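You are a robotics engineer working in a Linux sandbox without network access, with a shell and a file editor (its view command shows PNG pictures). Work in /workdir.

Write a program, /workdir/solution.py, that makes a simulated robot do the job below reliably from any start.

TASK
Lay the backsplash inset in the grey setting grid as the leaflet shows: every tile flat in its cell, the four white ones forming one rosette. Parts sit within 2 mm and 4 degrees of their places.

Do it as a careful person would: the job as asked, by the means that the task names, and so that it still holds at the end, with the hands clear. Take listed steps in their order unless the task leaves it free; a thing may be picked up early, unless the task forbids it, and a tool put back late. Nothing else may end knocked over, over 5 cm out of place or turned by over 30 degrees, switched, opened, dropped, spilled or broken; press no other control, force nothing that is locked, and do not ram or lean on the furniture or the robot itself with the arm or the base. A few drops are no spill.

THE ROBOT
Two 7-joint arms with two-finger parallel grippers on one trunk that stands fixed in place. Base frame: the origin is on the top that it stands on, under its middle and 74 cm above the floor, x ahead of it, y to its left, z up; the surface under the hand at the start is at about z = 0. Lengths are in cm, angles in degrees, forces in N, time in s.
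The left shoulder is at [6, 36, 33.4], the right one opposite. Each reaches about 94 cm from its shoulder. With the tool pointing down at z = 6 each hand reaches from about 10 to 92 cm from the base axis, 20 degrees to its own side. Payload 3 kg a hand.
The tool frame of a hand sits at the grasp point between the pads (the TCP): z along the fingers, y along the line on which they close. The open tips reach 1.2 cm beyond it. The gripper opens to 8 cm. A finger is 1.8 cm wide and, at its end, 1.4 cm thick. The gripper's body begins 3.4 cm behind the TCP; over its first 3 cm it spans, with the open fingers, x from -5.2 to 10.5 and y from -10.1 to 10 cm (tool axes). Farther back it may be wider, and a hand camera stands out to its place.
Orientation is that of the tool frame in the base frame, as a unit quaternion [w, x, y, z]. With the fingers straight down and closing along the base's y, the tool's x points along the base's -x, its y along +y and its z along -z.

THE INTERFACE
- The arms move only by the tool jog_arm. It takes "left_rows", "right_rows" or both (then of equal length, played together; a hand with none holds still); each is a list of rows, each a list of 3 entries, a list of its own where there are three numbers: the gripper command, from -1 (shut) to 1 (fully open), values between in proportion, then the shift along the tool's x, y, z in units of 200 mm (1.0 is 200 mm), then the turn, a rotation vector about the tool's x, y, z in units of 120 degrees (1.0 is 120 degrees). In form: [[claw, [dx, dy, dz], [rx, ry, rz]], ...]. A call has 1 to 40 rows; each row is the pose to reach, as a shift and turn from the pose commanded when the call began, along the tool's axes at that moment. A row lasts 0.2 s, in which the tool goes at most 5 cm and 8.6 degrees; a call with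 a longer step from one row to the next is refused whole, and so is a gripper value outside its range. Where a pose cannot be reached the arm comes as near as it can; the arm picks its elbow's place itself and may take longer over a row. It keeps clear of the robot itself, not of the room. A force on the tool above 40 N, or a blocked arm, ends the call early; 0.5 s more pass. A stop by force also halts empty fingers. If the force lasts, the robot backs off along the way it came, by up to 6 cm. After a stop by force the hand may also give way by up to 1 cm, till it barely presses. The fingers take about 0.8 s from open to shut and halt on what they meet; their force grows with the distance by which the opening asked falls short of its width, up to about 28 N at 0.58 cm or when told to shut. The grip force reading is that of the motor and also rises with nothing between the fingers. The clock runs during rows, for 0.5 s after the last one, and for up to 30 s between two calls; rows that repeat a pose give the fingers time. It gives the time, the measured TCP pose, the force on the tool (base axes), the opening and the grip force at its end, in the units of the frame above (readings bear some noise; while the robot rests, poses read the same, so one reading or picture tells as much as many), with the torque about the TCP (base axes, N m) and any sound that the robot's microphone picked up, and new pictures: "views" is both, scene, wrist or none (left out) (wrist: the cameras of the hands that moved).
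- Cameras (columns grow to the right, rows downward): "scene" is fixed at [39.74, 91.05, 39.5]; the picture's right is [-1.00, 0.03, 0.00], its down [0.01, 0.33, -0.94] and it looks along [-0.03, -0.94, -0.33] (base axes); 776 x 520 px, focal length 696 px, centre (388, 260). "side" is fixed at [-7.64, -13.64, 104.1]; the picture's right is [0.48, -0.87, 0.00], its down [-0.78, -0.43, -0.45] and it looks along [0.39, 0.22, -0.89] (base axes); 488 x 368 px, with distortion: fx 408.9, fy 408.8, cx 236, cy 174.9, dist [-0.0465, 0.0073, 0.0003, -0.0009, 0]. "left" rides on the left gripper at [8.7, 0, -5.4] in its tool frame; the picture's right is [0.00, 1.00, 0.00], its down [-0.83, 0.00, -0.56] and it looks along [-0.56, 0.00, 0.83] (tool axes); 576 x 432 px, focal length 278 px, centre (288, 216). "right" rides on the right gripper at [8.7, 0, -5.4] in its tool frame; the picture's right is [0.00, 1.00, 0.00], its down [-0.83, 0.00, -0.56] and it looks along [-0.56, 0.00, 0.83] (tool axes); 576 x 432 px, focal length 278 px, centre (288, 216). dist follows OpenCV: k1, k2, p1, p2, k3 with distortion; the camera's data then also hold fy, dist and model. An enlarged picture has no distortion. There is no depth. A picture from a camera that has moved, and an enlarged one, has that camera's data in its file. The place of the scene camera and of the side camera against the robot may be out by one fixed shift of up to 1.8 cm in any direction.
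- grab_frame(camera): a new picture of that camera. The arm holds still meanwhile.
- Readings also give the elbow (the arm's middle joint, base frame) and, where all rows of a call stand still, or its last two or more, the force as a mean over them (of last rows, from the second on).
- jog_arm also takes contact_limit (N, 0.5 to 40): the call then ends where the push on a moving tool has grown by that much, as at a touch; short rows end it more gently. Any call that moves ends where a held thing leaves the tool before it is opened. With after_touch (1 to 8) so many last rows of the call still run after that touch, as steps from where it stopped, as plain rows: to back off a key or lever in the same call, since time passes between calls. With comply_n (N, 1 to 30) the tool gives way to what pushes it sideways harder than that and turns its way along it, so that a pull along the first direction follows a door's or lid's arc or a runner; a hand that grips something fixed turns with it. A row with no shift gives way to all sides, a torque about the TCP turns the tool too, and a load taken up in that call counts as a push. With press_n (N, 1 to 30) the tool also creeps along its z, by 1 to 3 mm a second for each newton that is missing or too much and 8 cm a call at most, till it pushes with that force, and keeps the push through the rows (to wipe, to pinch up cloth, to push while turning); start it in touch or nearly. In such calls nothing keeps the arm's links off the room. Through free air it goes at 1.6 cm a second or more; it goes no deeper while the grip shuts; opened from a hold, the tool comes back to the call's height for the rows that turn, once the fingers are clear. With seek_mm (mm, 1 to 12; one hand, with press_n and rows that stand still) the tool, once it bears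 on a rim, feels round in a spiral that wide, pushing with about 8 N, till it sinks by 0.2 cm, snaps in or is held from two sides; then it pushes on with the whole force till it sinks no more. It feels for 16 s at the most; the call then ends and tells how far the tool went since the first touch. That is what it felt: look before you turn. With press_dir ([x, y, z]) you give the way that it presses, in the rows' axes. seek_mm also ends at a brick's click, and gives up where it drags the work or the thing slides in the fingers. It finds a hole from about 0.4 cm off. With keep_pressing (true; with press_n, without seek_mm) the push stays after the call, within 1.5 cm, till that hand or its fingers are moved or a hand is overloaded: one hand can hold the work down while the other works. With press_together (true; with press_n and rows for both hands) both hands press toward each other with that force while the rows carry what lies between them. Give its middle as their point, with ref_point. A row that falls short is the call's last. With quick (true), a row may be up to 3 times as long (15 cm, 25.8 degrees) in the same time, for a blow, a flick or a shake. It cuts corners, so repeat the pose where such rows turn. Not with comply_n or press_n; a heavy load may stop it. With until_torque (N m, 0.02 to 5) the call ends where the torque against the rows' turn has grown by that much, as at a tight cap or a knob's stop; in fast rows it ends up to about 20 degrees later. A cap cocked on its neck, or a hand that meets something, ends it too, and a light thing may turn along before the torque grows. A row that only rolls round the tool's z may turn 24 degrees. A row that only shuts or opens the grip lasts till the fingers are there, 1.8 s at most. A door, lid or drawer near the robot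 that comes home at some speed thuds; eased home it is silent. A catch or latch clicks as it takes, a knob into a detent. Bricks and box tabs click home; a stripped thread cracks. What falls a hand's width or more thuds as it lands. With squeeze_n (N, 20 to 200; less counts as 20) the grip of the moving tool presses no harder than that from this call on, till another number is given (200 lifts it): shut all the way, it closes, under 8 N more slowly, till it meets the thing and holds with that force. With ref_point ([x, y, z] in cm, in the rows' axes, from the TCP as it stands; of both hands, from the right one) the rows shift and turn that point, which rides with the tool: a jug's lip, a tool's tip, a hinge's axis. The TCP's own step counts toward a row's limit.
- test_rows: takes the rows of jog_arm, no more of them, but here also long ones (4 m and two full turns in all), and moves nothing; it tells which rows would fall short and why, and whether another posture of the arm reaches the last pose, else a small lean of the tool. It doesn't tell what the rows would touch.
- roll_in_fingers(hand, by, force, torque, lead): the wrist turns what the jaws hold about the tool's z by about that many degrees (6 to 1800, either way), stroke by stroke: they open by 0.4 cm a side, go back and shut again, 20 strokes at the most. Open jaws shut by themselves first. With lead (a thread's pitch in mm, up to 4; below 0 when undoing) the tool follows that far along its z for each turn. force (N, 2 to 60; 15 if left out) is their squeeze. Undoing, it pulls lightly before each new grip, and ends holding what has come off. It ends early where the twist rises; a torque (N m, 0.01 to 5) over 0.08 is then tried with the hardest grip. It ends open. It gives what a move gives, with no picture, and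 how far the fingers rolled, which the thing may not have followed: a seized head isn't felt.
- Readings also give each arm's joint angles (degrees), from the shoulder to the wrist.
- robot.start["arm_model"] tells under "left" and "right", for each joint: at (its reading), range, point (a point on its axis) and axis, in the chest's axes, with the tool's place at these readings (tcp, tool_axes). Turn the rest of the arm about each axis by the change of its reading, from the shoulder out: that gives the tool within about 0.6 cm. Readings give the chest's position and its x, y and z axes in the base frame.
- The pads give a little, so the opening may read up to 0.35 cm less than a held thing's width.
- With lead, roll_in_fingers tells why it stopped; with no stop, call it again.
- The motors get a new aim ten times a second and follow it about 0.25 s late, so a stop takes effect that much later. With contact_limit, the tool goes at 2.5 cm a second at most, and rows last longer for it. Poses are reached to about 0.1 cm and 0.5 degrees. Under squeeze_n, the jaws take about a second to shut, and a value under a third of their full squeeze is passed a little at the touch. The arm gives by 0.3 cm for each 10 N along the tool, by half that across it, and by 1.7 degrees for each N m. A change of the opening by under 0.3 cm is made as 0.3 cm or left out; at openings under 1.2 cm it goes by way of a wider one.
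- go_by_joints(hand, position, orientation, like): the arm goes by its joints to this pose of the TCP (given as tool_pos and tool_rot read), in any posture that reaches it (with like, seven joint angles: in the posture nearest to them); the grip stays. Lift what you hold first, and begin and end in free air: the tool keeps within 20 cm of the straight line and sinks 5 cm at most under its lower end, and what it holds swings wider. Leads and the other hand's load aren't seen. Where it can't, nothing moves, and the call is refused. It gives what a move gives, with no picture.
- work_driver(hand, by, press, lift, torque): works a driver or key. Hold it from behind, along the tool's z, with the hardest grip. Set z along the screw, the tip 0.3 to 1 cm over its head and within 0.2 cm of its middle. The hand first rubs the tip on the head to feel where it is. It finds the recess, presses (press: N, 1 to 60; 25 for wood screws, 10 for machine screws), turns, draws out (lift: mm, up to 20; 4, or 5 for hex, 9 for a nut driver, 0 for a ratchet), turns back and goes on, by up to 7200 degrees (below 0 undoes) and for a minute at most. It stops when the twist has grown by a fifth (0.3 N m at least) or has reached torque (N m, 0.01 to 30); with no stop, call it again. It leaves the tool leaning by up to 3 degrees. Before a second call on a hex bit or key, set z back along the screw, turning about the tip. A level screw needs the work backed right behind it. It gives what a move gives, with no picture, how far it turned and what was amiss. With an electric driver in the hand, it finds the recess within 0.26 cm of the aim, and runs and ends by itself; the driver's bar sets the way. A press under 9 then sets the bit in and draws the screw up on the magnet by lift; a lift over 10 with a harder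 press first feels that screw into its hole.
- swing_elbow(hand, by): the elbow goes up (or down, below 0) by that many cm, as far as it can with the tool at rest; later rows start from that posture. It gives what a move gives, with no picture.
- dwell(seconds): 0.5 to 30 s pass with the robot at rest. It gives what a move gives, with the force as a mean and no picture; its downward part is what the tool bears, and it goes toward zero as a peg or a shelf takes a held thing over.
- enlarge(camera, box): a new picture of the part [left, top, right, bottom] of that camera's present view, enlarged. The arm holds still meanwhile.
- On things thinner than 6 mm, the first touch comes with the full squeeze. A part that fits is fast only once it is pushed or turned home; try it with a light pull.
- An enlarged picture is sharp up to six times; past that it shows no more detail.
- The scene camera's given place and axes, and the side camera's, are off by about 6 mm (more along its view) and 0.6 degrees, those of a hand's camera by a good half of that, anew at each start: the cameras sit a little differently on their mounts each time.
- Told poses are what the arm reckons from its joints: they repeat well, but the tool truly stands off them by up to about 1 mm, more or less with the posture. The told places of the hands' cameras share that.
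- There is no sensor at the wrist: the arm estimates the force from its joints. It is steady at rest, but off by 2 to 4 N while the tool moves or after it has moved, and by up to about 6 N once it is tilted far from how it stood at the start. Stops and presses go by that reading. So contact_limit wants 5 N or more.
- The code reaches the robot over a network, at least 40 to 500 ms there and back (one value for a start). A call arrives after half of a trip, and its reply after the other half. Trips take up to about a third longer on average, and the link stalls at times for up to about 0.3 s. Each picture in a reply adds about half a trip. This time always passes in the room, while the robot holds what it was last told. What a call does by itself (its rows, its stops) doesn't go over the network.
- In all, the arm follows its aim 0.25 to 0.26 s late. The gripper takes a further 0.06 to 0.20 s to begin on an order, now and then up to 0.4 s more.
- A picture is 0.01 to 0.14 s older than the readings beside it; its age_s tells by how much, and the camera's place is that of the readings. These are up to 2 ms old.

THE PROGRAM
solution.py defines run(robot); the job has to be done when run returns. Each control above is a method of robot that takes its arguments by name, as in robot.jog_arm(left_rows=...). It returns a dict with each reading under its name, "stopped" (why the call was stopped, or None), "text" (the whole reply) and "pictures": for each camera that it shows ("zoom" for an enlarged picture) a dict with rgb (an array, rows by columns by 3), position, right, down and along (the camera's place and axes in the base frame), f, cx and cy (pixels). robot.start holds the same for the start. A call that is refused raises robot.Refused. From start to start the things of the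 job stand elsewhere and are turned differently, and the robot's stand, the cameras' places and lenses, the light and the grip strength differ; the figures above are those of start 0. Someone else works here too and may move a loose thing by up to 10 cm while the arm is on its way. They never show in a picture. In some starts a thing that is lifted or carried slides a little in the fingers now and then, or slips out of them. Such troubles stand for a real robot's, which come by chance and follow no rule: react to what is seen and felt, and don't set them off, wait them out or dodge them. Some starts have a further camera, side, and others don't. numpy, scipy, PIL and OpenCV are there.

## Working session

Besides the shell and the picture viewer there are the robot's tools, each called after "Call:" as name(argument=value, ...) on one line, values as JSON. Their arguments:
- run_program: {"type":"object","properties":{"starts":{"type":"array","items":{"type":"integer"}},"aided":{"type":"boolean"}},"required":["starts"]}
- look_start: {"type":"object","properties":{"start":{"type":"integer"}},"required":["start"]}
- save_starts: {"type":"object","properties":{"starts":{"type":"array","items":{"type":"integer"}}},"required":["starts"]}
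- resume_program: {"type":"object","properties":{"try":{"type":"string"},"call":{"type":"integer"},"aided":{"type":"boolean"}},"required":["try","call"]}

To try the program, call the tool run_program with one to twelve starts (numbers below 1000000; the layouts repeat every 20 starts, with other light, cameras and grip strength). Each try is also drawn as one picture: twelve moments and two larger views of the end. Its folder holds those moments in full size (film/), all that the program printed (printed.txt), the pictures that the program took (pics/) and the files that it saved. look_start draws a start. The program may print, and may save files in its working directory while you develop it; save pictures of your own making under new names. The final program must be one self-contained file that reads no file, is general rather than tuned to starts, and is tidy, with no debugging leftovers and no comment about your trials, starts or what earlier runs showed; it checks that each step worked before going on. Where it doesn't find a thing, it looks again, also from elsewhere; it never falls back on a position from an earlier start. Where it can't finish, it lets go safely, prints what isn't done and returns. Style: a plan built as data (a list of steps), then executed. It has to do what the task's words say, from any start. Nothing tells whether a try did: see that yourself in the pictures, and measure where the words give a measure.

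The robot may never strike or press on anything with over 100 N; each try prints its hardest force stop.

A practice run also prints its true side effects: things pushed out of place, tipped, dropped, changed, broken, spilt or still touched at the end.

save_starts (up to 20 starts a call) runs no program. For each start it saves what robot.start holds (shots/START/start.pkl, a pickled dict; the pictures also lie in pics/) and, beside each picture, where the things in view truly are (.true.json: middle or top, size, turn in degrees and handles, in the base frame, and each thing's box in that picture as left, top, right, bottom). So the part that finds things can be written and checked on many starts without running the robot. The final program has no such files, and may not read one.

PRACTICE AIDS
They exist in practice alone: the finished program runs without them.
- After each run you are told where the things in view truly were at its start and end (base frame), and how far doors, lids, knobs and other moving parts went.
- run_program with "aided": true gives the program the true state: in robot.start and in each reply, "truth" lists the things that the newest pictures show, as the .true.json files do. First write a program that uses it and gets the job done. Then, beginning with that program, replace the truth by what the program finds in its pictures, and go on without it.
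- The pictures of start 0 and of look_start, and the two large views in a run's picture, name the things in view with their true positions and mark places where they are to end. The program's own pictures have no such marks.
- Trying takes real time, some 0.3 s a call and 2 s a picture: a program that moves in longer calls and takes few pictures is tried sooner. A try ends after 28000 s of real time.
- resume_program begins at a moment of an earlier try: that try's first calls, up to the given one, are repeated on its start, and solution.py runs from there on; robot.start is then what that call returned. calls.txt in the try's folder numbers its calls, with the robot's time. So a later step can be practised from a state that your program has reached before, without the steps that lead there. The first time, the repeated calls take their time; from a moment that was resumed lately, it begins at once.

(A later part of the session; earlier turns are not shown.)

```bash
cd /workdir && cat src/h_job.py
```

```text
# ---------------------------------------------------------------- the job

# Camera places (for the right hand; the left one's are mirrored), with the hand's yaw and tilt.
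OVERVIEWS = (((32, 3, 34), 0, 28), ((24, 3, 36), 0, 0))
SIDE_VIEWS = (((36, 26, 36), 0, 12), ((30, 22, 32), 0, 34), ((24, 12, 28), -50, 34))
# The hand's yaw, and how far behind and above the grid's middle the camera is.
GRID_VIEWS = ((0, 10, 13), (90, 10, 13), (180, 7, 19))
# Distance and slant of the looks round a point.
CLOSE_VIEWS = ((28, 0), (23, 35), (23, 35), (19, 18))
WHOLE_TABLE = (np.array((30, 1)), np.array((29, 43)))
PATCHES = ((38, 22), (22, 22), (22, -20), (38, -20))
ROUNDS = 16


class Job:
    """The work at the table.  The actions that the plan calls return whether their step is done."""

    def __init__(self, robot):
        self.robot = robot
        self.arms = {hand: Arm(robot, hand) for hand in SIDE}
        self.arm = None
        self.table = Table()
        self.held = None
        self.seen = []
        self.tried = []

    def carry_out(self, step):
        """Work at a step till it is done, putting things right after each trouble."""
        upset = False
        for _ in range(ROUNDS):
            try:
                if upset:
                    self.recover()
                upset = False
                if step.action(self, *step.arguments):
                    return True
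            except (Trouble, self.robot.Refused) as trouble:
                print(f"While trying to {step.name}: {trouble}.")
                upset = True
        return False

    def recover(self):
        """Get the hand free, and see how things lie where it was."""
        if self.arm:
            point = self.arm.tool[:3, 3]
            self.free_hand()
            if self.table.parts:
                self.look_round(point)

    def free_hand(self):
        arm = self.arm
        arm.play([arm.aim] * 3)
        if self.held and arm.read("opening") < 0.5:
            self.table.parts.remove(self.held.part)
            self.held = None
        if self.held:
            self.set_aside()
        else:
            if arm.grip == 0 and arm.read("opening") > 0.5:
                arm.set_grip(min(arm.read("opening") + LET_GO, 8))
            arm.move(shifted(arm.aim, (0, 0, 4)), step=2)

    # Getting about.

    def raise_hands(self):
        for hand, arm in self.arms.items():
            up = shifted(arm.aim, (-2, 0, 6))
            arm.move(up, raised(up, max(up[2, 3], 38)), parking(hand))
        return True

    def park(self):
        """Take the working hand away, empty."""
        if self.held:
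            self.free_hand()
        if self.arm:
            self.travel(standby(self.arm.hand), 8.0)
            self.arm.move(parking(self.arm.hand))
            self.arm = None
        return True

    def hands(self):
        """Both hands, the working one first."""
        return sorted(SIDE, key=lambda hand: self.arms[hand] is not self.arm)

    def use(self, hand):
        """Make this hand the working one, with the other out of its way."""
        if self.arm is not self.arms[hand]:
            self.park()
            self.arm = self.arms[hand]
            self.arm.move(standby(hand))

    def way_to(self, goal, opening, then=()):
        """A way to the goal that is clear, and that the arm can follow on through the further poses."""
        ways = routes(self.table, self.arm.hand, self.arm.aim, goal, opening, self.held)
        return next((way for way in itertools.islice(ways, 3) if self.arm.reaches(way + list(then))), None)

    def travel(self, goal, opening=None):
        way = self.way_to(goal, self.held.width if self.held else opening)
        if not way:
            raise Trouble(f"the {self.arm.hand} arm has no free way to {goal[:3, 3].round()}")
        if not self.held:
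            self.arm.grip = opening
        self.arm.move(*way, step=3 if self.held else 4)

    def travel_to_any(self, goals, opening):
        """Go to the first of these poses that the empty hand can get to.  Returns whether there was one."""
        for goal in goals:
            way = self.way_to(goal, opening)
            if way:
                self.arm.grip = opening
                self.arm.move(*way)
                return True
        return False

    # Looking.

    def look_from(self, places):
        side = -SIDE[self.arm.hand]
        views = []
        for (x, y, z), yaw, tilt in places:
            self.arm.grip = 8.0
            self.arm.move(eye_pose((x, y * side, z), yaw * side, tilt))
            views.append(self.arm.look())
        return views

    def close_views(self, point):
        """More and more views of a point from different sides, with the other hand if this one gets too few."""
        views = []
        for hand in self.hands():
            self.use(hand)
            for distance, slant in CLOSE_VIEWS:
                tools = [tool for tool in viewpoints(hand, self.arm.aim, np.r_[point[:2], 1], distance, slant)
                         if all(np.linalg.norm(apply(tool, CAMERA_AT) - view.eye) > 0.55 * distance for view in views)]
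                if self.travel_to_any(tools[:14], 8.0):
                    views.append(self.arm.look())
                    if len(views) > 1:
                        yield views
            if len(views) > 2:
                return

    def get_bearings(self, hand):
        """Find the grid and the leaflet, and set this hand's camera right by the grid's ribs."""
        self.use(hand)
        arm, table = self.arm, self.table
        views = self.look_from(OVERVIEWS + SIDE_VIEWS)
        for view in views:
            grid = spot_grid(view)
            if grid is not None:
                grid, arm.mount, share = calibrate([view], grid, np.zeros(6))
                if share > 0.5:
                    break
        else:
            raise Trouble("the setting grid is not to be seen")
        for view in views:
            view.remount(arm.mount)
        leaflet = spot_leaflet(views[:3])
        if leaflet is None and table.leaflet is None:
            raise Trouble("the leaflet is not to be seen")
        table.grid, table.leaflet = grid, table.leaflet if leaflet is None else leaflet
        close = []
        for yaw, behind, above in GRID_VIEWS:
            yaw *= -SIDE[hand]
            self.travel(eye_pose(grid[:3, 3] - behind * direction(yaw) + (0, 0, above), yaw, 0), 8.0)
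            close.append(arm.look())
        arm.grid, arm.mount, share = calibrate(views + close, grid, arm.mount)
        table.grid = arm.grid
        self.seen += views[:1] + views[2:]
        return share > 0.6

    def take_stock(self):
        """Find all loose parts, in the pictures at hand or else in new ones; then look closer for any still missing."""
        if not self.seen:
            for hand in self.hands():
                self.use(hand)
                self.travel(pose((32, 0, 30), tool_axes()), 8.0)
                self.seen += self.look_from(OVERVIEWS[:1] + SIDE_VIEWS)
        views, self.seen = self.seen, []
        self.table.parts = [part for part in self.table.parts if part.laid or part.astray]
        self.table.update(views, *WHOLE_TABLE)
        for point in (self.table.grid[:2, 3], *PATCHES):
            if self.table.complete or self.search(np.array(point)):
                break
        return True

    def search(self, point):
        """Find the parts near this point anew.  Returns whether all parts are known."""
        for views in self.close_views(point):
            self.table.update(views, point[:2], 21, strays=True)
            if self.table.complete and (len(views) > 2 or not self.table.strays):
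                break
        return self.table.complete

    def look_round(self, point):
        if not self.search(point):
            self.take_stock()

    # Handling.

    def aim_at(self, grasp):
        """Check from just above that the part still lies there, and get its pose exactly."""
        part, seen = grasp.part, grasp.part.frame
        frame, share = fit_part(part, [self.arm.look()], FLAT)
        if apart(frame, seen) > 0.7 or angle_between(frame, seen) > 8 or share < (0.15 if part.astray else 0.35):
            raise Trouble(f"the {part.kind} part is not where it was seen")
        part.frame = frame
        if apart(frame, seen) > 0.25 and self.table.hand_gap(grasp.tool, grasp.opening, [part]) < 0.02:
            raise Trouble(f"there is no room to take the {part.kind} part")

    def pick(self, grasp, measure=False):
        """Take a part and lift it.  One that does not lie on the table is taken as deep as the fingers can go."""
        arm, part = self.arm, grasp.part
        self.tried.append(grasp.tool)
        self.travel(grasp.above(5), grasp.opening)
        self.aim_at(grasp)
        arm.move(grasp.above(2.2), step=2)
        if part.frame[2, 3] > 0.3:
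            if arm.settle(grasp.above(-0.25), 0.3):
                arm.play([shifted(arm.aim, (0, 0, 0.15))])
            grasp.hold = inverse(part.frame) @ arm.aim
        elif arm.settle(grasp.tool, 0.3):
            raise Trouble(f"the fingers met something on the way to the {part.kind} part")
        arm.set_grip(0)
        if not grasp.fits(arm.read("opening")):
            raise Trouble(f"the fingers closed to {arm.read('opening')} cm on the {part.kind} part")
        self.held = grasp
        if measure:
            measure_hold(grasp, arm.look())
        arm.move(shifted(arm.aim, (0, 0, 2)), step=1)

    def carry(self, frame):
        """Bring the held part to just over this pose."""
        self.travel(raised(frame, max(CARRY_Z, frame[2, 3] + 1.5)) @ self.held.hold)

    def put(self, frame):
        """Let the held part down to this pose, or till it touches, and let go."""
        arm, grasp = self.arm, self.held
        goal = frame @ grasp.hold
        if not arm.feel(shifted(goal, (0, 0, 1.1)), step=0.5) and not arm.settle(shifted(goal, (0, 0, 0.55))):
            arm.settle(goal)
        grasp.part.frame, self.held = frame, None
        arm.set_grip(min(max(grasp.width, arm.read("opening")) + LET_GO, 8))
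        arm.move(shifted(arm.aim, (0, 0, 2)), step=1)

    def set_down(self, spots):
        """Set the held part down in the first of these poses that the arm can bring it to."""
        grasp = self.held
        spot = next((spot for spot in itertools.islice(spots, 30) if self.way_to(spot @ grasp.hold, grasp.width)), None)
        if spot is None:
            raise Trouble("there is no free place to set the part down")
        self.carry(spot)
        self.put(shifted(spot, (0, 0, 0.1)))
        grasp.part.frame = spot

    def set_aside(self):
        """Set down whatever is held, on a free place near where it came from."""
        if self.held:
            self.set_down(free_spots(self.table, self.held))

    def can_move(self, grasp, frame):
        """Whether the arm can go and take this grasp, and carry the part on to the frame."""
        goal = frame @ grasp.hold
        carry = next(routes(self.table, grasp.hand, grasp.tool, goal, grasp.width, grasp), None)
        if not carry:
            return False
        self.use(grasp.hand)
        return bool(self.way_to(grasp.above(5), grasp.opening, [grasp.tool] + carry))

    def tries(self, frame):
        """How often this pose has been tried."""
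        return sum(apart(frame, tried) < 1 and angle_between(frame, tried) < 10 for tried in self.tried)

    def reluctance(self, grasp):
        """A cost for changing hands, and for grasps that have been tried before."""
        return 3 * (self.arms[grasp.hand] is not self.arm) + 6 * self.tries(grasp.tool)

    # Getting parts to where they can be taken.

    def shift(self, part):
        """Move a part to a place from which it can be laid, or turned over if it has toppled."""
        def handy(moved):
            if part.rolled:
                return any(turnovers(self.table, moved, [part]))
            return can_lay(self.table, moved, self.empty_cells(part.kind)[0], [part])

        options = sorted((grasp for grasp in grasps(self.table, part, "shift") if self.tries(grasp.tool) < 3),
                         key=lambda grasp: grasp.cost + self.reluctance(grasp))
        return any(self.move_part(grasp, (spot for spot in free_spots(self.table, grasp) if apart(spot, part.frame) > 1
                                          and handy(part.at(spot)))) for grasp in options[:10])

    def turn_over(self, part):
        """Give a toppled tile a quarter turn on its way to lying face up, and see how it came to lie."""
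        options = sorted(turnovers(self.table, part), key=lambda option: option[0].cost + self.reluctance(option[0]))
        if not any(self.move_part(grasp, free_spots(self.table, grasp, lean))
                   for grasp, lean in options if self.tries(grasp.tool) < 2):
            return False
        self.look_round(part.frame[:3, 3])
        return True

    def move_part(self, grasp, spots):
        """Take a part to the first of these places that the arm can bring it to.  Returns whether there was one."""
        for spot in itertools.islice(spots, 3):
            if self.can_move(grasp, spot):
                self.pick(grasp)
                self.set_down(itertools.chain([spot], spots))
                return True
        return False

    def slide(self, part):
        """Push a part that the fingers cannot get round into the open, with them or with a trim."""
        rakes = {}
        for trim in self.table.loose("trim") if part.kind != "trim" else ():
            for rake in grasps(self.table, trim, "rake"):
                rake.cost += self.reluctance(rake)
                key = (rake.hand, round(rake.hold[2, 0], 2), rake.hold[0, 3] * rake.hold[1, 1] > 0)
                rakes[key] = min(rake, rakes.get(key, rake), key=lambda grasp: grasp.cost)
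        for push in itertools.islice(pushes(self.table, part, [None, *rakes.values()]), 25):
            above = shifted(push.start, (0, 0, 3))
            if self.tries(push.start) > 1:
                continue
            self.use(push.hand)
            if push.rake:
                carry = next(routes(self.table, push.hand, push.rake.tool, above, push.rake.width, push.rake), None)
                if not carry or not self.way_to(push.rake.above(5), push.rake.opening,
                                                [push.rake.tool, *carry, push.start, push.finish]):
                    continue
                self.pick(push.rake)
            elif not self.way_to(above, 0, [push.start, push.finish]):
                continue
            self.stroke(push)
            part.frame = push.result
            self.set_aside()
            self.look_round(part.frame[:3, 3])
            return True
        return False

    def stroke(self, push):
        arm = self.arm
        self.travel(shifted(push.start, (0, 0, 3)), 0)
        self.tried.append(push.start)
        if not arm.feel(push.start):
            arm.feel(push.finish, limit=12, step=0.5)
        back = push.start[:3, 3] - push.finish[:3, 3]
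        arm.move(shifted(arm.aim, 0.4 * back / np.linalg.norm(back) + (0, 0, 0.4)), shifted(arm.aim, (0, 0, 4)), step=1)

    # Laying.

    def cell(self, kind, quarter, hand=None):
        """A cell's pose, as this hand or the working one has to aim at it."""
        x, y, yaw = CELL[kind]
        grid = self.arms[hand].grid if hand else (self.arm or self.table).grid
        return grid @ flat_pose(0, 0, 0, 90 * quarter) @ flat_pose(x, y, FLOOR_Z, yaw)

    def empty_cells(self, kind):
        cells = [self.cell(kind, quarter) for quarter in range(4)]
        return [cell for cell in cells if not self.table.filled(cell)]

    def lay(self, kind, quarter):
        """Do the next thing that brings this cell nearer to being filled."""
        cell = self.cell(kind, quarter)
        if self.table.filled(cell):
            return True
        strays, parts = self.table.strays, self.table.loose(kind)
        if strays:
            if not any(map(self.rescue, strays)):
                self.look_round(strays[0].frame[:3, 3])
        elif not (self.carry_in(parts, quarter) or any(map(self.shift, parts)) or any(map(self.slide, parts))):
            self.take_stock()
        return self.table.filled(cell)

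    def carry_in(self, parts, quarter):
        """Lay the handiest of these parts in its cell.  Returns whether any could be taken."""
        options, known = [], {}
        for part in parts:
            for grasp in grasps(self.table, part, "lay"):
                key = (grasp.hand, grasp.hold.tobytes())
                if key not in known:
                    known[key] = releases(self.table, grasp, self.cell(part.kind, quarter, grasp.hand))[:3]
                options += [(grasp.cost + cost + self.reluctance(grasp), grasp, frame)
                            for cost, frame in known[key] if self.tries(grasp.tool) < 3]
        for _, grasp, frame in sorted(options, key=lambda option: option[0])[:16]:
            if self.can_move(grasp, frame):
                self.pick(grasp, measure=True)
                self.carry(frame)
                check_hold(grasp, self.arm.look())
                self.put(frame)
                self.confirm(grasp.part, flat_pose(*frame[:2, 3], FLOOR_Z, yaw_of(frame)))
                return True
        return False

    def touch(self, kind, frame):
        """Let the shut fingers down on a part in the grid.  Returns how much higher it is than a seated one."""
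        arm, seated = self.arm, FLOOR_Z + SIZE[kind][2] + TIP
        over = apply(frame, (0, 0, SIZE[kind][2])) + (0, 0, TIP + 1.3)
        tools = [pose(over, tool_axes(yaw_of(frame) + spin)) for spin in range(0, 360, 180 if kind == "trim" else 90)]
        if not self.travel_to_any(sorted(tools, key=lambda tool: angle_between(tool, arm.aim)), 0):
            raise Trouble(f"the {arm.hand} arm cannot get to the {kind} part")
        arm.feel(raised(arm.aim, seated - 0.45), 6, 0.15)
        return arm.tool[2, 3] - seated

    def confirm(self, part, cell):
        """Make sure by touch that the part lies flat on the floor of its cell."""
        part.frame, part.laid = cell, False
        if abs(self.touch(part.kind, cell)) > SEATED:
            raise Trouble(f"the {part.kind} part does not lie flat in its cell")
        part.laid = True

    def rescue(self, part):
        """Ease a stray part into the empty cell that it lies at, or else take it back to the table."""
        def distance(cell):
            corners = block_points(part.size)[::2]
            return np.linalg.norm((apply(cell, corners) - apply(part.frame, corners))[:, :2], axis=1).max()

        if part.rolled:
            return self.turn_over(part) or self.shift(part)
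        cell = min((cell @ flat_pose(0, 0, 0, spin) for cell in self.empty_cells(part.kind)
                    for spin in range(0, 360, PERIOD[part.kind])), key=distance)
        if (distance(cell) > 1 or self.tries(cell) > 1) and self.shift(part):
            return True
        if distance(cell) > 3.5 or self.tries(cell) > 5:
            return False
        self.tried.append(cell)
        if self.touch(part.kind, part.frame) > SEATED:
            top = apply(part.frame, (0, 0, SIZE[part.kind][2]))
            level = flat_pose(*top[:2], FLOOR_Z, yaw_of(part.frame))
            self.arm.drag(cell @ inverse(level) @ self.arm.aim)
        self.confirm(part, cell)
        return True

    def inspect(self):
        """Look the inset over, feel the parts that look amiss, and fill any cell that turns out empty."""
        for kind, quarter in itertools.product(SIZE, range(4)):
            if not self.lay(kind, quarter):
                return False
        views = next(self.close_views(self.table.grid[:3, 3]), [])
        for part in self.table.parts:
            frame, share = fit_part(part, views, FLAT, lowest=0.6)
            if share < 0.3 or apart(frame, part.frame) > 0.3:
                self.confirm(part, part.frame)
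        return True


def parking(hand):
    return pose((40, 52 * SIDE[hand], 48), tool_axes())


def standby(hand):
    return pose((32, 12 * SIDE[hand], 34), tool_axes())


def fit_held(part, view, sunk=False):
    """Fit a part between the pads: it can be off along them, and if it has sunk also down and round their axis."""
    along, across = np.abs(view.tool[:3, :2].T @ part.frame[:3, :3])
    if sunk:
        return fit_part(part, [view], np.r_[0.12 * along + (0, 0, 0.3), 3 * across] + 0.01, (0.5, 0.25, 0.12, 0.08))
    return fit_part(part, [view], np.r_[0.3 * along, 0, 0, 0] + 0.01, (0.25, 0.12, 0.08))


def measure_hold(grasp, view):
    """Note how a part sits in the fingers that have just squared and centred it on the table."""
    square = view.tool @ inverse(grasp.hold)
    along = direction(tool_yaw(view.tool))
    square = flat_pose(*square[:2, 3], 0, yaw_of(square))
    square = shifted(square, along * ((grasp.part.frame - square)[:3, 3] @ along))
    frame, share = fit_held(grasp.part.at(square), view)
    grasp.hold, grasp.seen_well = inverse(frame if share > 0.3 else square) @ view.tool, share > 0.6


def check_hold(grasp, view):
    """See whether the part has slid in the fingers since it was taken, and if so how it sits now."""
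    kind, expected = grasp.part.kind, view.tool @ inverse(grasp.hold)
    if not grasp.fits(view.opening):
        raise Trouble(f"the {kind} part has turned in the fingers")
    frame, share = fit_held(grasp.part.at(expected), view)
    if grasp.seen_well and (share < 0.3 or apart(frame, expected) > 0.08):
        frame, share = fit_held(grasp.part.at(expected), view, sunk=True)
        if share < 0.5:
            raise Trouble(f"the {kind} part has slid in the fingers")
        grasp.hold = inverse(frame) @ view.tool


# ---------------------------------------------------------------- the plan

@dataclass
class Step:
    name: str
    action: object
    arguments: tuple = ()


def build_plan():
    """The steps of the job; the parts go in by kinds, in the order of the leaflet."""
    return [Step("raise the hands", Job.raise_hands),
            *(Step(f"find the grid with the {hand} hand", Job.get_bearings, (hand,)) for hand in SIDE),
            Step("find the parts", Job.take_stock),
            *(Step(f"lay {kind} {quarter + 1}", Job.lay, (kind, quarter)) for kind in SIZE for quarter in range(4)),
            Step("look the inset over", Job.inspect),
            Step("clear the hands", Job.park)]


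def run(robot):
    job, plan = Job(robot), build_plan()
    for done, step in enumerate(plan):
        if not job.carry_out(step):
            job.carry_out(plan[-1])
            print("Not done:", ", ".join(step.name for step in plan[done:-1] or plan[-1:]))
            return
    print("The inset is laid.")
```

```bash
cd /workdir && cat hooks.py drop.py exp5.py lg.sh mkstate.py dev.py; ls; ls tries 2>/dev/null | tail -30
```

```text
# ---- development hooks
import pickle, inspect, time
np.set_printoptions(precision=3, suppress=True, linewidth=200)
_N = [0]; _JOB = [None]; _LOG = open('log.txt', 'w')
def log(*a): print(*a, file=_LOG, flush=True)
_init = Job.__init__
def _jinit(self, robot): _init(self, robot); _JOB[0] = self
Job.__init__ = _jinit
def _save(arm, v, label):
    j = _JOB[0]; _N[0] += 1
    pic = dict(rgb=v.rgb.astype(np.uint8), f=v.f, cx=v.centre[0], cy=v.centre[1], position=v.told[:3, 3], right=v.told[:3, 0], down=v.told[:3, 1],
               along=v.told[:3, 2], opening=v.opening, tcp=v.tool[:3, 3], mount=arm.mount, grid=arm.grid, hand=arm.hand, step=_STEP[0], point=_PT[0], t=arm.reading['t'], arms={h: (a.mount, a.grid) for h, a in j.arms.items()},
               truth=arm.reading.get('truth'), held=j.held and (j.held.part.kind, j.held.hold, j.held.part.frame),
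               parts=[(p.kind, p.frame, p.laid, p.rolled) for p in j.table.parts], leaflet=j.table.leaflet)
    pickle.dump(pic, open(f'v{_N[0]:03d}_{label}.pkl', 'wb')); log(f'  pic {_N[0]} {label}')
_look = Arm.look
def _alook(self):
    v = _look(self); st = inspect.stack()
    _save(self, v, next(s.function for s in st[1:] if s.function not in ('close_views', 'w', '<listcomp>', '<genexpr>'))); return v
Arm.look = _alook
_play = Arm.play
def _aplay(self, poses, **o):
    r = _play(self, poses, **o)
    if r or o.get('contact_limit') or o.get('press_n') or 'sound' in self.reading['text'] or 'thud' in self.reading['text']:
        log(f"  play t={self.reading['t']} {inspect.stack()[2].function} goal {poses[-1][:3,3]} at {self.tool[:3,3]} F {self.read('ft_force')} op {self.read('opening')} q {np.round(self.read('joint angles')).astype(int).tolist()} stop: {r}")
    for l in self.reading['text'].split('\n'):
        if l and not l.startswith(('stops so far','t:','left_','right_','chest','pic','stopped')) and 'camera' not in l and 'joints allow' not in l: log('    text', l[:200])
    return r
Arm.play = _aplay
_reaches = Arm.reaches
def _areaches(self, goals):
    r = _reaches(self, goals)
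    if not r:
        poses = self.path(goals); keep = np.unique(np.round(np.linspace(len(poses) - 1, 0, 40)).astype(int))
        try: t = self.robot.test_rows(**self.rows([poses[i] for i in keep]))['text']
        except self.robot.Refused as e: t = str(e)
        log('  unreachable', self.hand, [(g[:3, 3].round().tolist(), round(wrist_twist(self.hand, g)), round(arm_span(self.hand, g))) for g in goals], len(keep), t[:300].replace('\n', ' | '))
    return r
Arm.reaches = _areaches
_fit = fit_part
def fit_part(part, views, *a, **k):
    kind, frame = part.kind, part.frame
    f, s = _fit(part, views, *a, **k); d = inverse(frame) @ f
    who = inspect.stack()[1].function
    if who == 'fit_held': who = inspect.stack()[2].function
    if who not in ('face_up', 'toppled', 'still_there'): log(f'  fit {who} {kind} at {f[:3,3]} d {d[:3,3]} rot {Rotation.from_matrix(d[:3,:3]).as_rotvec(degrees=True)} share {s:.2f}')
    return f, s
_STEP = [None]; _PT = [None]
def _trace(name):
    f = getattr(Job, name)
    def w(self, *a, **k):
        if name == 'lay': _STEP[0] = a
        t = max(arm.reading['t'] for arm in self.arms.values())
        def show(x):
            if isinstance(x, Grasp): return f'{x.hand} {x.part.kind} {x.part.frame[:3,3]} yaw {tool_yaw(x.tool):.0f} hold {x.hold[:3,3]} tilt {180-tilt_of(x.hold):.0f} w {x.width} op {x.opening:.1f}'
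            if isinstance(x, Part): return f'{x.kind} {x.frame[:3,3]}'
            if isinstance(x, Push): return f'{x.hand} rake {bool(x.rake)} {x.start[:3,3]} -> {x.finish[:3,3]} result {x.result[:2,3]}'
            if isinstance(x, np.ndarray) and x.shape == (4, 4): return f'{x[:3,3]} yaw {yaw_of(x):.1f} tilt {tilt_of(x):.1f}'
            return str(x)
        log(f'{t:.0f}s {name}', *map(show, a))
        if name == 'search': _PT[0] = a[0]
        try:
            r = f(self, *a, **k)
            if name == 'touch': log(f'  rise {r:.2f}')
            return r
        except Trouble as e: log(f'  TROUBLE in {name}: {e}'); raise
        finally:
            if name in ('take_stock', 'search'): log('  parts', [(p.kind[:3], p.frame[:3, 3].round(1).tolist()) for p in self.table.loose()]); log('  astray', [(p.kind[:3], p.frame[:3, 3].round(1).tolist(), round(yaw_of(p.frame)), round(tilt_of(p.frame)), p.rolled) for p in self.table.parts if p.astray], 'missing', {k: self.table.missing(k) for k in SIZE if self.table.missing(k)})
    setattr(Job, name, w)
for _n in ('lay', 'pick', 'put', 'shift', 'slide', 'stroke', 'recover', 'take_stock', 'look_round', 'get_bearings', 'rescue', 'inspect', 'set_aside', 'search', 'touch', 'turn_over', 'roll'):
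    if hasattr(Job, _n): _trace(_n)

# ---- practice only: let each part go once on its way, to exercise the recovery
_RNG = np.random.default_rng(int(time.time())); _DROPPED = set()
_travel = Job.travel
def _dtravel(self, goal, opening=None):
    st = [s.function for s in inspect.stack()[1:4]]
    if not (self.held and 'carry_in' in st and _STEP[0] not in _DROPPED): return _travel(self, goal, opening)
    _DROPPED.add(_STEP[0]); arm = self.arm
    way = self.way_to(goal, self.held.width)
    if not way: return _travel(self, goal, opening)
    poses = arm.path(way, 3)
    near = [i for i, p in enumerate(poses) if np.abs(apply(inverse(self.table.grid), p[:3, 3])[:2]).max() < 15]
    at = int(_RNG.choice(near))
    poses = (poses + [poses[-1]] * 3)[:at + 3]
    if len(poses) > 30: arm.play(poses[:-20]); at -= len(poses) - 20; poses = poses[-20:]
    rows = arm.rows(poses); R = rows[arm.hand + '_rows']
    for r in R[at:]: r[0] = min((self.held.width + 1.2) / 4 - 1, 1)
    arm.reading = arm.robot.jog_arm(**rows); arm.aim = poses[-1]
    log('  DROPPED at', poses[at][:3, 3]); arm.play([shifted(arm.aim, (0, 0, 1.5))] * 5)
    raise Trouble('dropped on purpose')
Job.travel = _dtravel

def run(robot):
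    job = _restore(robot); T = job.table; arm = job.arm
    def truth(p):
        return [(t['name'][:3], t['centre'], t['yaw'], t['tilt']) for t in arm.reading.get('truth', []) if t['name'][:3] == 'gre' and np.linalg.norm(np.array(t['centre'][:2]) - p[:2]) < 8]
    trim = min(T.loose('trim'), key=lambda p: np.linalg.norm(p.frame[:2, 3] - (36.9, -12.1)))
    f = trim.frame; print(f[:3, 3], yaw_of(f))
    arm.grip = 2.7; arm.look(); print(truth(f[:3, 3]))
    base = f[:3, 1] * (1 if f[1, 1] < 0 else -1)
    # centre it with the fingers
    g = pose(f[:3, 3] + (0, 0, 0.5 + TIP), tool_axes(tool_yaw(arm.aim)))
    arm.move(shifted(g, (0, 0, 3))); arm.settle(g); arm.set_grip(0); print('op', arm.read('opening')); c = arm.tool[:3, 3].copy(); arm.set_grip(2.7); arm.move(shifted(g, (0, 0, 4)))
    c[2] = 0
    overlap = 0.4
    tool = pose(c + base * (0.8 + 0.9 - overlap) + (0, 0, 1.4 + TIP + 1.3), tool_axes(heading(base)))
    print(job.travel_to_any([tool, tool @ flat_pose(0, 0, 0, 180)], 0)); tool = arm.aim
    arm.settle(shifted(tool, (0, 0, -0.8)))
    arm.feel(shifted(arm.aim, (0, 0, -1.0)), 5, 0.15); print('touch', arm.tool[:3, 3] - (0, 0, TIP), (arm.tool[:3, 3] - c) @ base, arm.read('ft_force'))
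    _save(arm, _look(arm), 'x'); print(truth(c))
    start = raised(arm.aim, arm.tool[2, 3]); r = np.hypot(1.4, overlap); a0 = -np.degrees(np.arctan2(overlap, 1.4))
    for a in range(-10, 70, 10):
        d = base * (r * np.sin(np.radians(a)) + overlap) + (0, 0, r * np.cos(np.radians(a)) - 1.4 - 0.2)
        arm.play(arm.path([shifted(start, d)], 0.15)); _save(arm, _look(arm), 'x'); print(a, arm.tool[:3, 3] - (0, 0, TIP), arm.read('ft_force'), truth(c))
    arm.move(shifted(arm.aim, base * 0.5 + (0, 0, 0.3)), shifted(arm.aim, (0, 0, 5))); _save(arm, _look(arm), 'x'); print(truth(c))
#!/bin/bash
# compact log
grep -v -e '^  pic' -e 'joints allow' -e 'head pan' -e unreachable -e '  parts' -e 'play.*stop: None' runs/$1/log.txt | sed -E 's/ +/ /g; s/\[ /[/g; s/([0-9]\.[0-9][0-9])[0-9]/\1/g; s/ rot \[-?0\. -?0\./ rot [/; s/; the commanded.*//' | cut -c1-${2:-170}
# mkstate.py run picno -> tmp/state.py ; prints the call number
import sys,glob,pickle,numpy as np
run,n=sys.argv[1],int(sys.argv[2])
fs=sorted(glob.glob(f'runs/{run}/v*.pkl')); P=[pickle.load(open(f,'rb')) for f in fs]
p=P[n-1]; arms=p.get('arms') or {q['hand']:(q['mount'],q['grid']) for q in P[:n] if q['grid'] is not None}
if len(arms)<2: arms={q['hand']:(q['mount'],q['grid']) for q in P if q['grid'] is not None}
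A=lambda x:f'np.array({np.round(x,6).tolist()})'
s='''
def _restore(robot):
    robot.start = robot.dwell(seconds=0.5); job = Job(robot)
'''
for h,(m,g) in arms.items(): s+=f"    job.arms['{h}'].mount, job.arms['{h}'].grid = {A(m)}, {A(g)}\n"
s+=f"    job.arm = job.arms['{p['hand']}']; job.table.grid = job.arm.grid; job.table.leaflet = {A(p['leaflet'])}\n"
for k,f,l,*r in p['parts']: s+=f"    job.table.parts.append(Part('{k}', {A(f)}, {l}, {(r+[0])[0]}))\n"
s+="    return job\n"
open('tmp/state.py','w').write(s)
print(fs[n-1],p['step'],p.get('t'))
if 't' in p: print([l for l in open(f'runs/{run}/calls.txt') if abs(float(l.split()[1])-p['t'])<0.35])
import glob,pickle,json,time,sys,os
exec(''.join(open(f).read() for f in sorted(glob.glob('/workdir/src/*.py'))))
np.set_printoptions(precision=3,suppress=True,linewidth=170)
def ld(f): return pickle.load(open(f,'rb'))
def truth(i): return json.load(open(f'/workdir/shots/{i}/pics/000_scene.true.json'))['things']
KIND={'ros':'rosette','blu':'blue','yel':'yellow','red':'red','gre':'trim'}
def montage(L,cols,name='/workdir/tmp/m.png'):
    L=[np.clip(x,0,255).astype(np.uint8) for x in L]
    while len(L)%cols: L.append(L[0]*0)
    cv2.imwrite(name,np.vstack([np.hstack(L[i:i+cols]) for i in range(0,len(L),cols)])[:,:,::-1])
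def V(f,m=None,op=None):
    p=ld(f)
    if 'tcp' not in p:
        R=np.stack([p['right'],p['down'],p['along']],1)@CAMERA_AXES.T; p['tcp']=np.array(p['position'])-R@CAMERA_AT
    return View(p,p['tcp'],p.get('opening',8) if op is None else op,p['mount'] if m is None else m)
def draw(v,kind,frame,k=2,marks=True,crop=None,rolled=0):
    part=Part(kind,frame,rolled=rolled)
    img=cv2.resize(v.rgb,None,fx=k,fy=k,interpolation=cv2.INTER_CUBIC).clip(0,255).astype(np.uint8)
    for a,b in (block_outline(part.size,apply(inverse(frame),v.eye)) if rolled else glaze_outline(kind,apply(inverse(frame),v.eye))):
        p=(v.project(apply(frame,[a,b]))*k-0.5)*16
        cv2.line(img,tuple(p[0].astype(int)),tuple(p[1].astype(int)),(0,255,0),1,cv2.LINE_AA,4)
    if marks:
        mk=edge_marks(v,part,0.12)
        for p in mk.pixels[mk.found]: cv2.circle(img,tuple(((p*k-0.5)*16).astype(int)),20,(255,0,255),-1,cv2.LINE_AA,4)
    if crop:
        c=(v.project(apply(frame,(0,0,0.7)))*k).astype(int); img=cv2.copyMakeBorder(img,*[crop]*4,cv2.BORDER_CONSTANT)
        c=np.clip(c,0,np.array(v.rgb.shape[1::-1])*k).astype(int); img=img[c[1]:c[1]+2*crop,c[0]:c[0]+2*crop]
    return img
an.py
build.sh
calib_an.py
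calib_an2.py
data
dev.py
drop.py
exp1.py
exp2.py
exp3.py
exp4.py
exp5.py
hooks.py
lg.sh
lib0.py
mkstate.py
mont.py
pics
runs
shots
solution.py
src
start0
t_cal.py
t_cal2.py
t_col.py
t_det.py
t_draw.py
t_hold.py
t_leaf.py
t_leafpat.py
t_plan.py
t_seat.py
t_sight.py
t_slide.py
t_stray.py
t_top.py
t_v.py
tmp
```

View /workdir/start0/pics/000_scene.png

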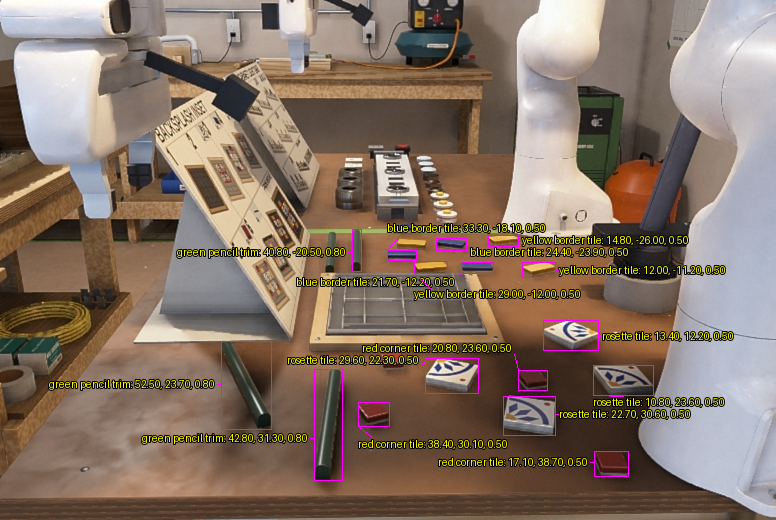

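View /workdir/start0/pics/000_side.png

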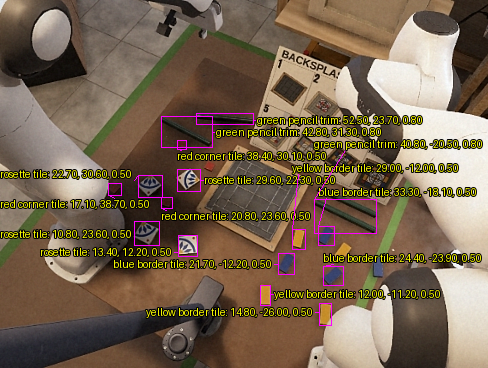

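```bash
cd /workdir; cat t_plan.py t_slide.py t_leaf.py; ls runs | tail -40; ls shots
```

```text
exec(open('dev.py').read())
lay=ld('tmp/layouts.pkl')
ids=[int(a) for a in sys.argv[1:]] or range(20)
def cell_of(grid,kind,q):
    x,y,yaw=CELL[kind]; return grid@flat_pose(0,0,0,90*q)@flat_pose(x,y,FLOOR_Z,yaw)
for i in ids:
    T=Table(); T.grid,T.leaflet,ps=lay[i]; T.parts=[Part(k,raised(f,0)) for k,f in ps]
    line=f'{i}: '; t0=time.time(); worst=0
    for kind in SIZE:
      for q in range(4):
        cell=cell_of(T.grid,kind,q)
        for attempt in range(4):
            t=time.time()
            opts=[(g.cost+c,g,f) for p in T.loose(kind) for g in grasps(T,p,'lay') for c,f in releases(T,g,cell)[:2]]
            opts.sort(key=lambda o:o[0]); done=False
            for c,g,f in opts:
                if next(routes(T,g.hand,g.tool,f@g.hold,g.width,g),None):
                    done=True; break
            worst=max(worst,time.time()-t)
            if done:
                line+=f'{g.hand[0]}{f[2,3]-1.5:.1f}'+(f'/{tilt_of(f):.0f}' if tilt_of(f)>1 else '')+('t' if g.opening-g.width<1 else '')+' '; g.part.frame=cell; g.part.laid=True; break
            p=T.loose(kind)[0]
            gs=sorted(grasps(T,p,'shift'),key=lambda g:g.cost); moved=False
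            for g in gs:
                s=next((s for s in free_spots(T,g,p.frame) if can_lay(T,Part(kind,s),cell,[p])),None)
                if s is not None:
                    line+=f'[shift {p.frame[:2,3].round()} {np.abs(g.hold[:2,3]).max():.1f} t{180-tilt_of(g.hold):.0f}->{s[:2,3].round()} {time.time()-t:.0f}s] '; p.frame=s; moved=True; break
            if moved: continue
            P=next(pushes(T,p,[None]),None); how='push'
            if not P:
                how='rake'; rakes={}
                for r in sorted((r for tr in T.loose('trim') for r in grasps(T,tr,'rake')),key=lambda r:r.cost):
                    rakes.setdefault((r.hand,round(r.hold[2,0],2),r.hold[0,3]*r.hold[1,1]>0),r)
                P=next(pushes(T,p,list(rakes.values())),None)
            if not P: line+=f'[STUCK {p.frame[:2,3]} {time.time()-t:.0f}s] '; p.laid=True; p.frame=cell; break
            if P.rake: how+=f' tilt{180-tilt_of(P.rake.hold):.0f} roll{np.degrees(np.arcsin(P.start[2,1])):.0f}'
            line+=f'[{how} {P.hand[0]} {p.frame[:2,3].round()}->{P.result[:2,3].round()} {time.time()-t:.0f}s] '; p.frame=P.result
      line+='| '
    print(line,f'{time.time()-t0:.0f}s worst {worst:.1f}',flush=True)
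exec(open('dev.py').read())
for run in sys.argv[1:]:
  fs=sorted(glob.glob(f'runs/{run}/v*.pkl'))
  for a,b in zip(fs,fs[1:]):
    if 'check_hold' in b and 'pick' in a:
        p=ld(b); kind,hold,_=p['held']; out=f'{b[-19:-15]} {kind[:3]} '
        for f in (a,b):
            v=V(f); fr=v.tool@inverse(hold); ax=np.abs(hold[:2,0])>0.5
            for sp in (np.r_[np.where(ax,0.3,0.01),0.01,0.01,0.01,0.01],np.r_[np.where(ax,0.3,0.01),0.3,np.where(ax,0.01,6),0.01]):
                g,s=fit_part(kind,fr,[v],sp,(0.3,0.15,0.08)); d=inverse(fr)@g; r=Rotation.from_matrix(d[:3,:3]).as_rotvec(degrees=True)
                out+='[%5.2f %5.2f %5.1f %.2f] '%(d[:2,3]@hold[:2,0],d[2,3],r[:2]@hold[:2,1],s)
            out+='| '
        print(out)
exec(open('dev.py').read())
cal=ld('tmp/cal.pkl'); L=[]; out={}
for i in range(20):
    vs=[V(f'data/{i}/{h}_{n}.pkl',cal[i,h][1]) for h in SIDE for n in ('leaf','top','trim','side')]
    t=time.time(); F=spot_leaflet([vs[0],vs[2],vs[6]]); t=time.time()-t; out[i]=F
    def lines(x):
        f=F@flat_pose(x[0],x[1],x[5],x[2]); w=x[3]/2; up=np.array([np.cos(np.radians(x[4])),0,np.sin(np.radians(x[4]))])
        return along_lines([apply(f,l) for l in ([(0,-w,0),(0,w,0)],[(0,w,0),np.r_[0,w,0]+up*20],[(0,-w,0),np.r_[0,-w,0]+up*20])],99,30)
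    x=np.array([0,0,0,42.3,55,0.1])
    for reach in (8,4,2):
        P,W=lines(x); M=[]
        for v in vs:
            off=np.arange(-reach-3,reach+3,0.25); px,n,c=cross_profiles(v,P,W,off)
            e=np.abs(ndimage.gaussian_filter1d(paperness(c),3,axis=1,order=1))*7.5*(np.abs(off)<reach); at,hh=peak(e,e.argmax(1))
            ok=(hh>0.08)&v.shows(px); M.append((ok,(px+n*np.interp(at,np.arange(len(off)),off)[:,None])[ok],n[ok]))
        mis=lambda x:np.concatenate([((v.project(lines(x)[0][ok])-px)*n).sum(1) for v,(ok,px,n) in zip(vs,M)])
        x=robust_fit(mis,x,np.array([0,0,0,42.3,55,0.1]),(2,2,2,2,10,1),reach/4)
    print(i,F[:2,3],round(yaw_of(F),1),x,np.mean(np.abs(mis(x))<1).round(2),round(t,1))
pickle.dump(out,open('tmp/leaf.pkl','wb'))
008_start6
008_start7
008_start8
008_start9
009_start12
009_start13
009_start14
009_start15
009_start16
009_start17
009_start18
009_start19
010_start0
011_start0
012_start0
013_start0
014_start0
015_start0
016_start0
017_start1
018_start1
018_start3
019_start1
020_start0
020_start2
021_start0
022_start20
022_start21
022_start22
022_start23
022_start24
022_start25
022_start26
022_start27
022_start28
022_start29
022_start30
022_start36
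023_start26
024_start26
0
1
10
11
12
13
14
15
16
17
18
19
2
3
4
5
6
7
8
9
```

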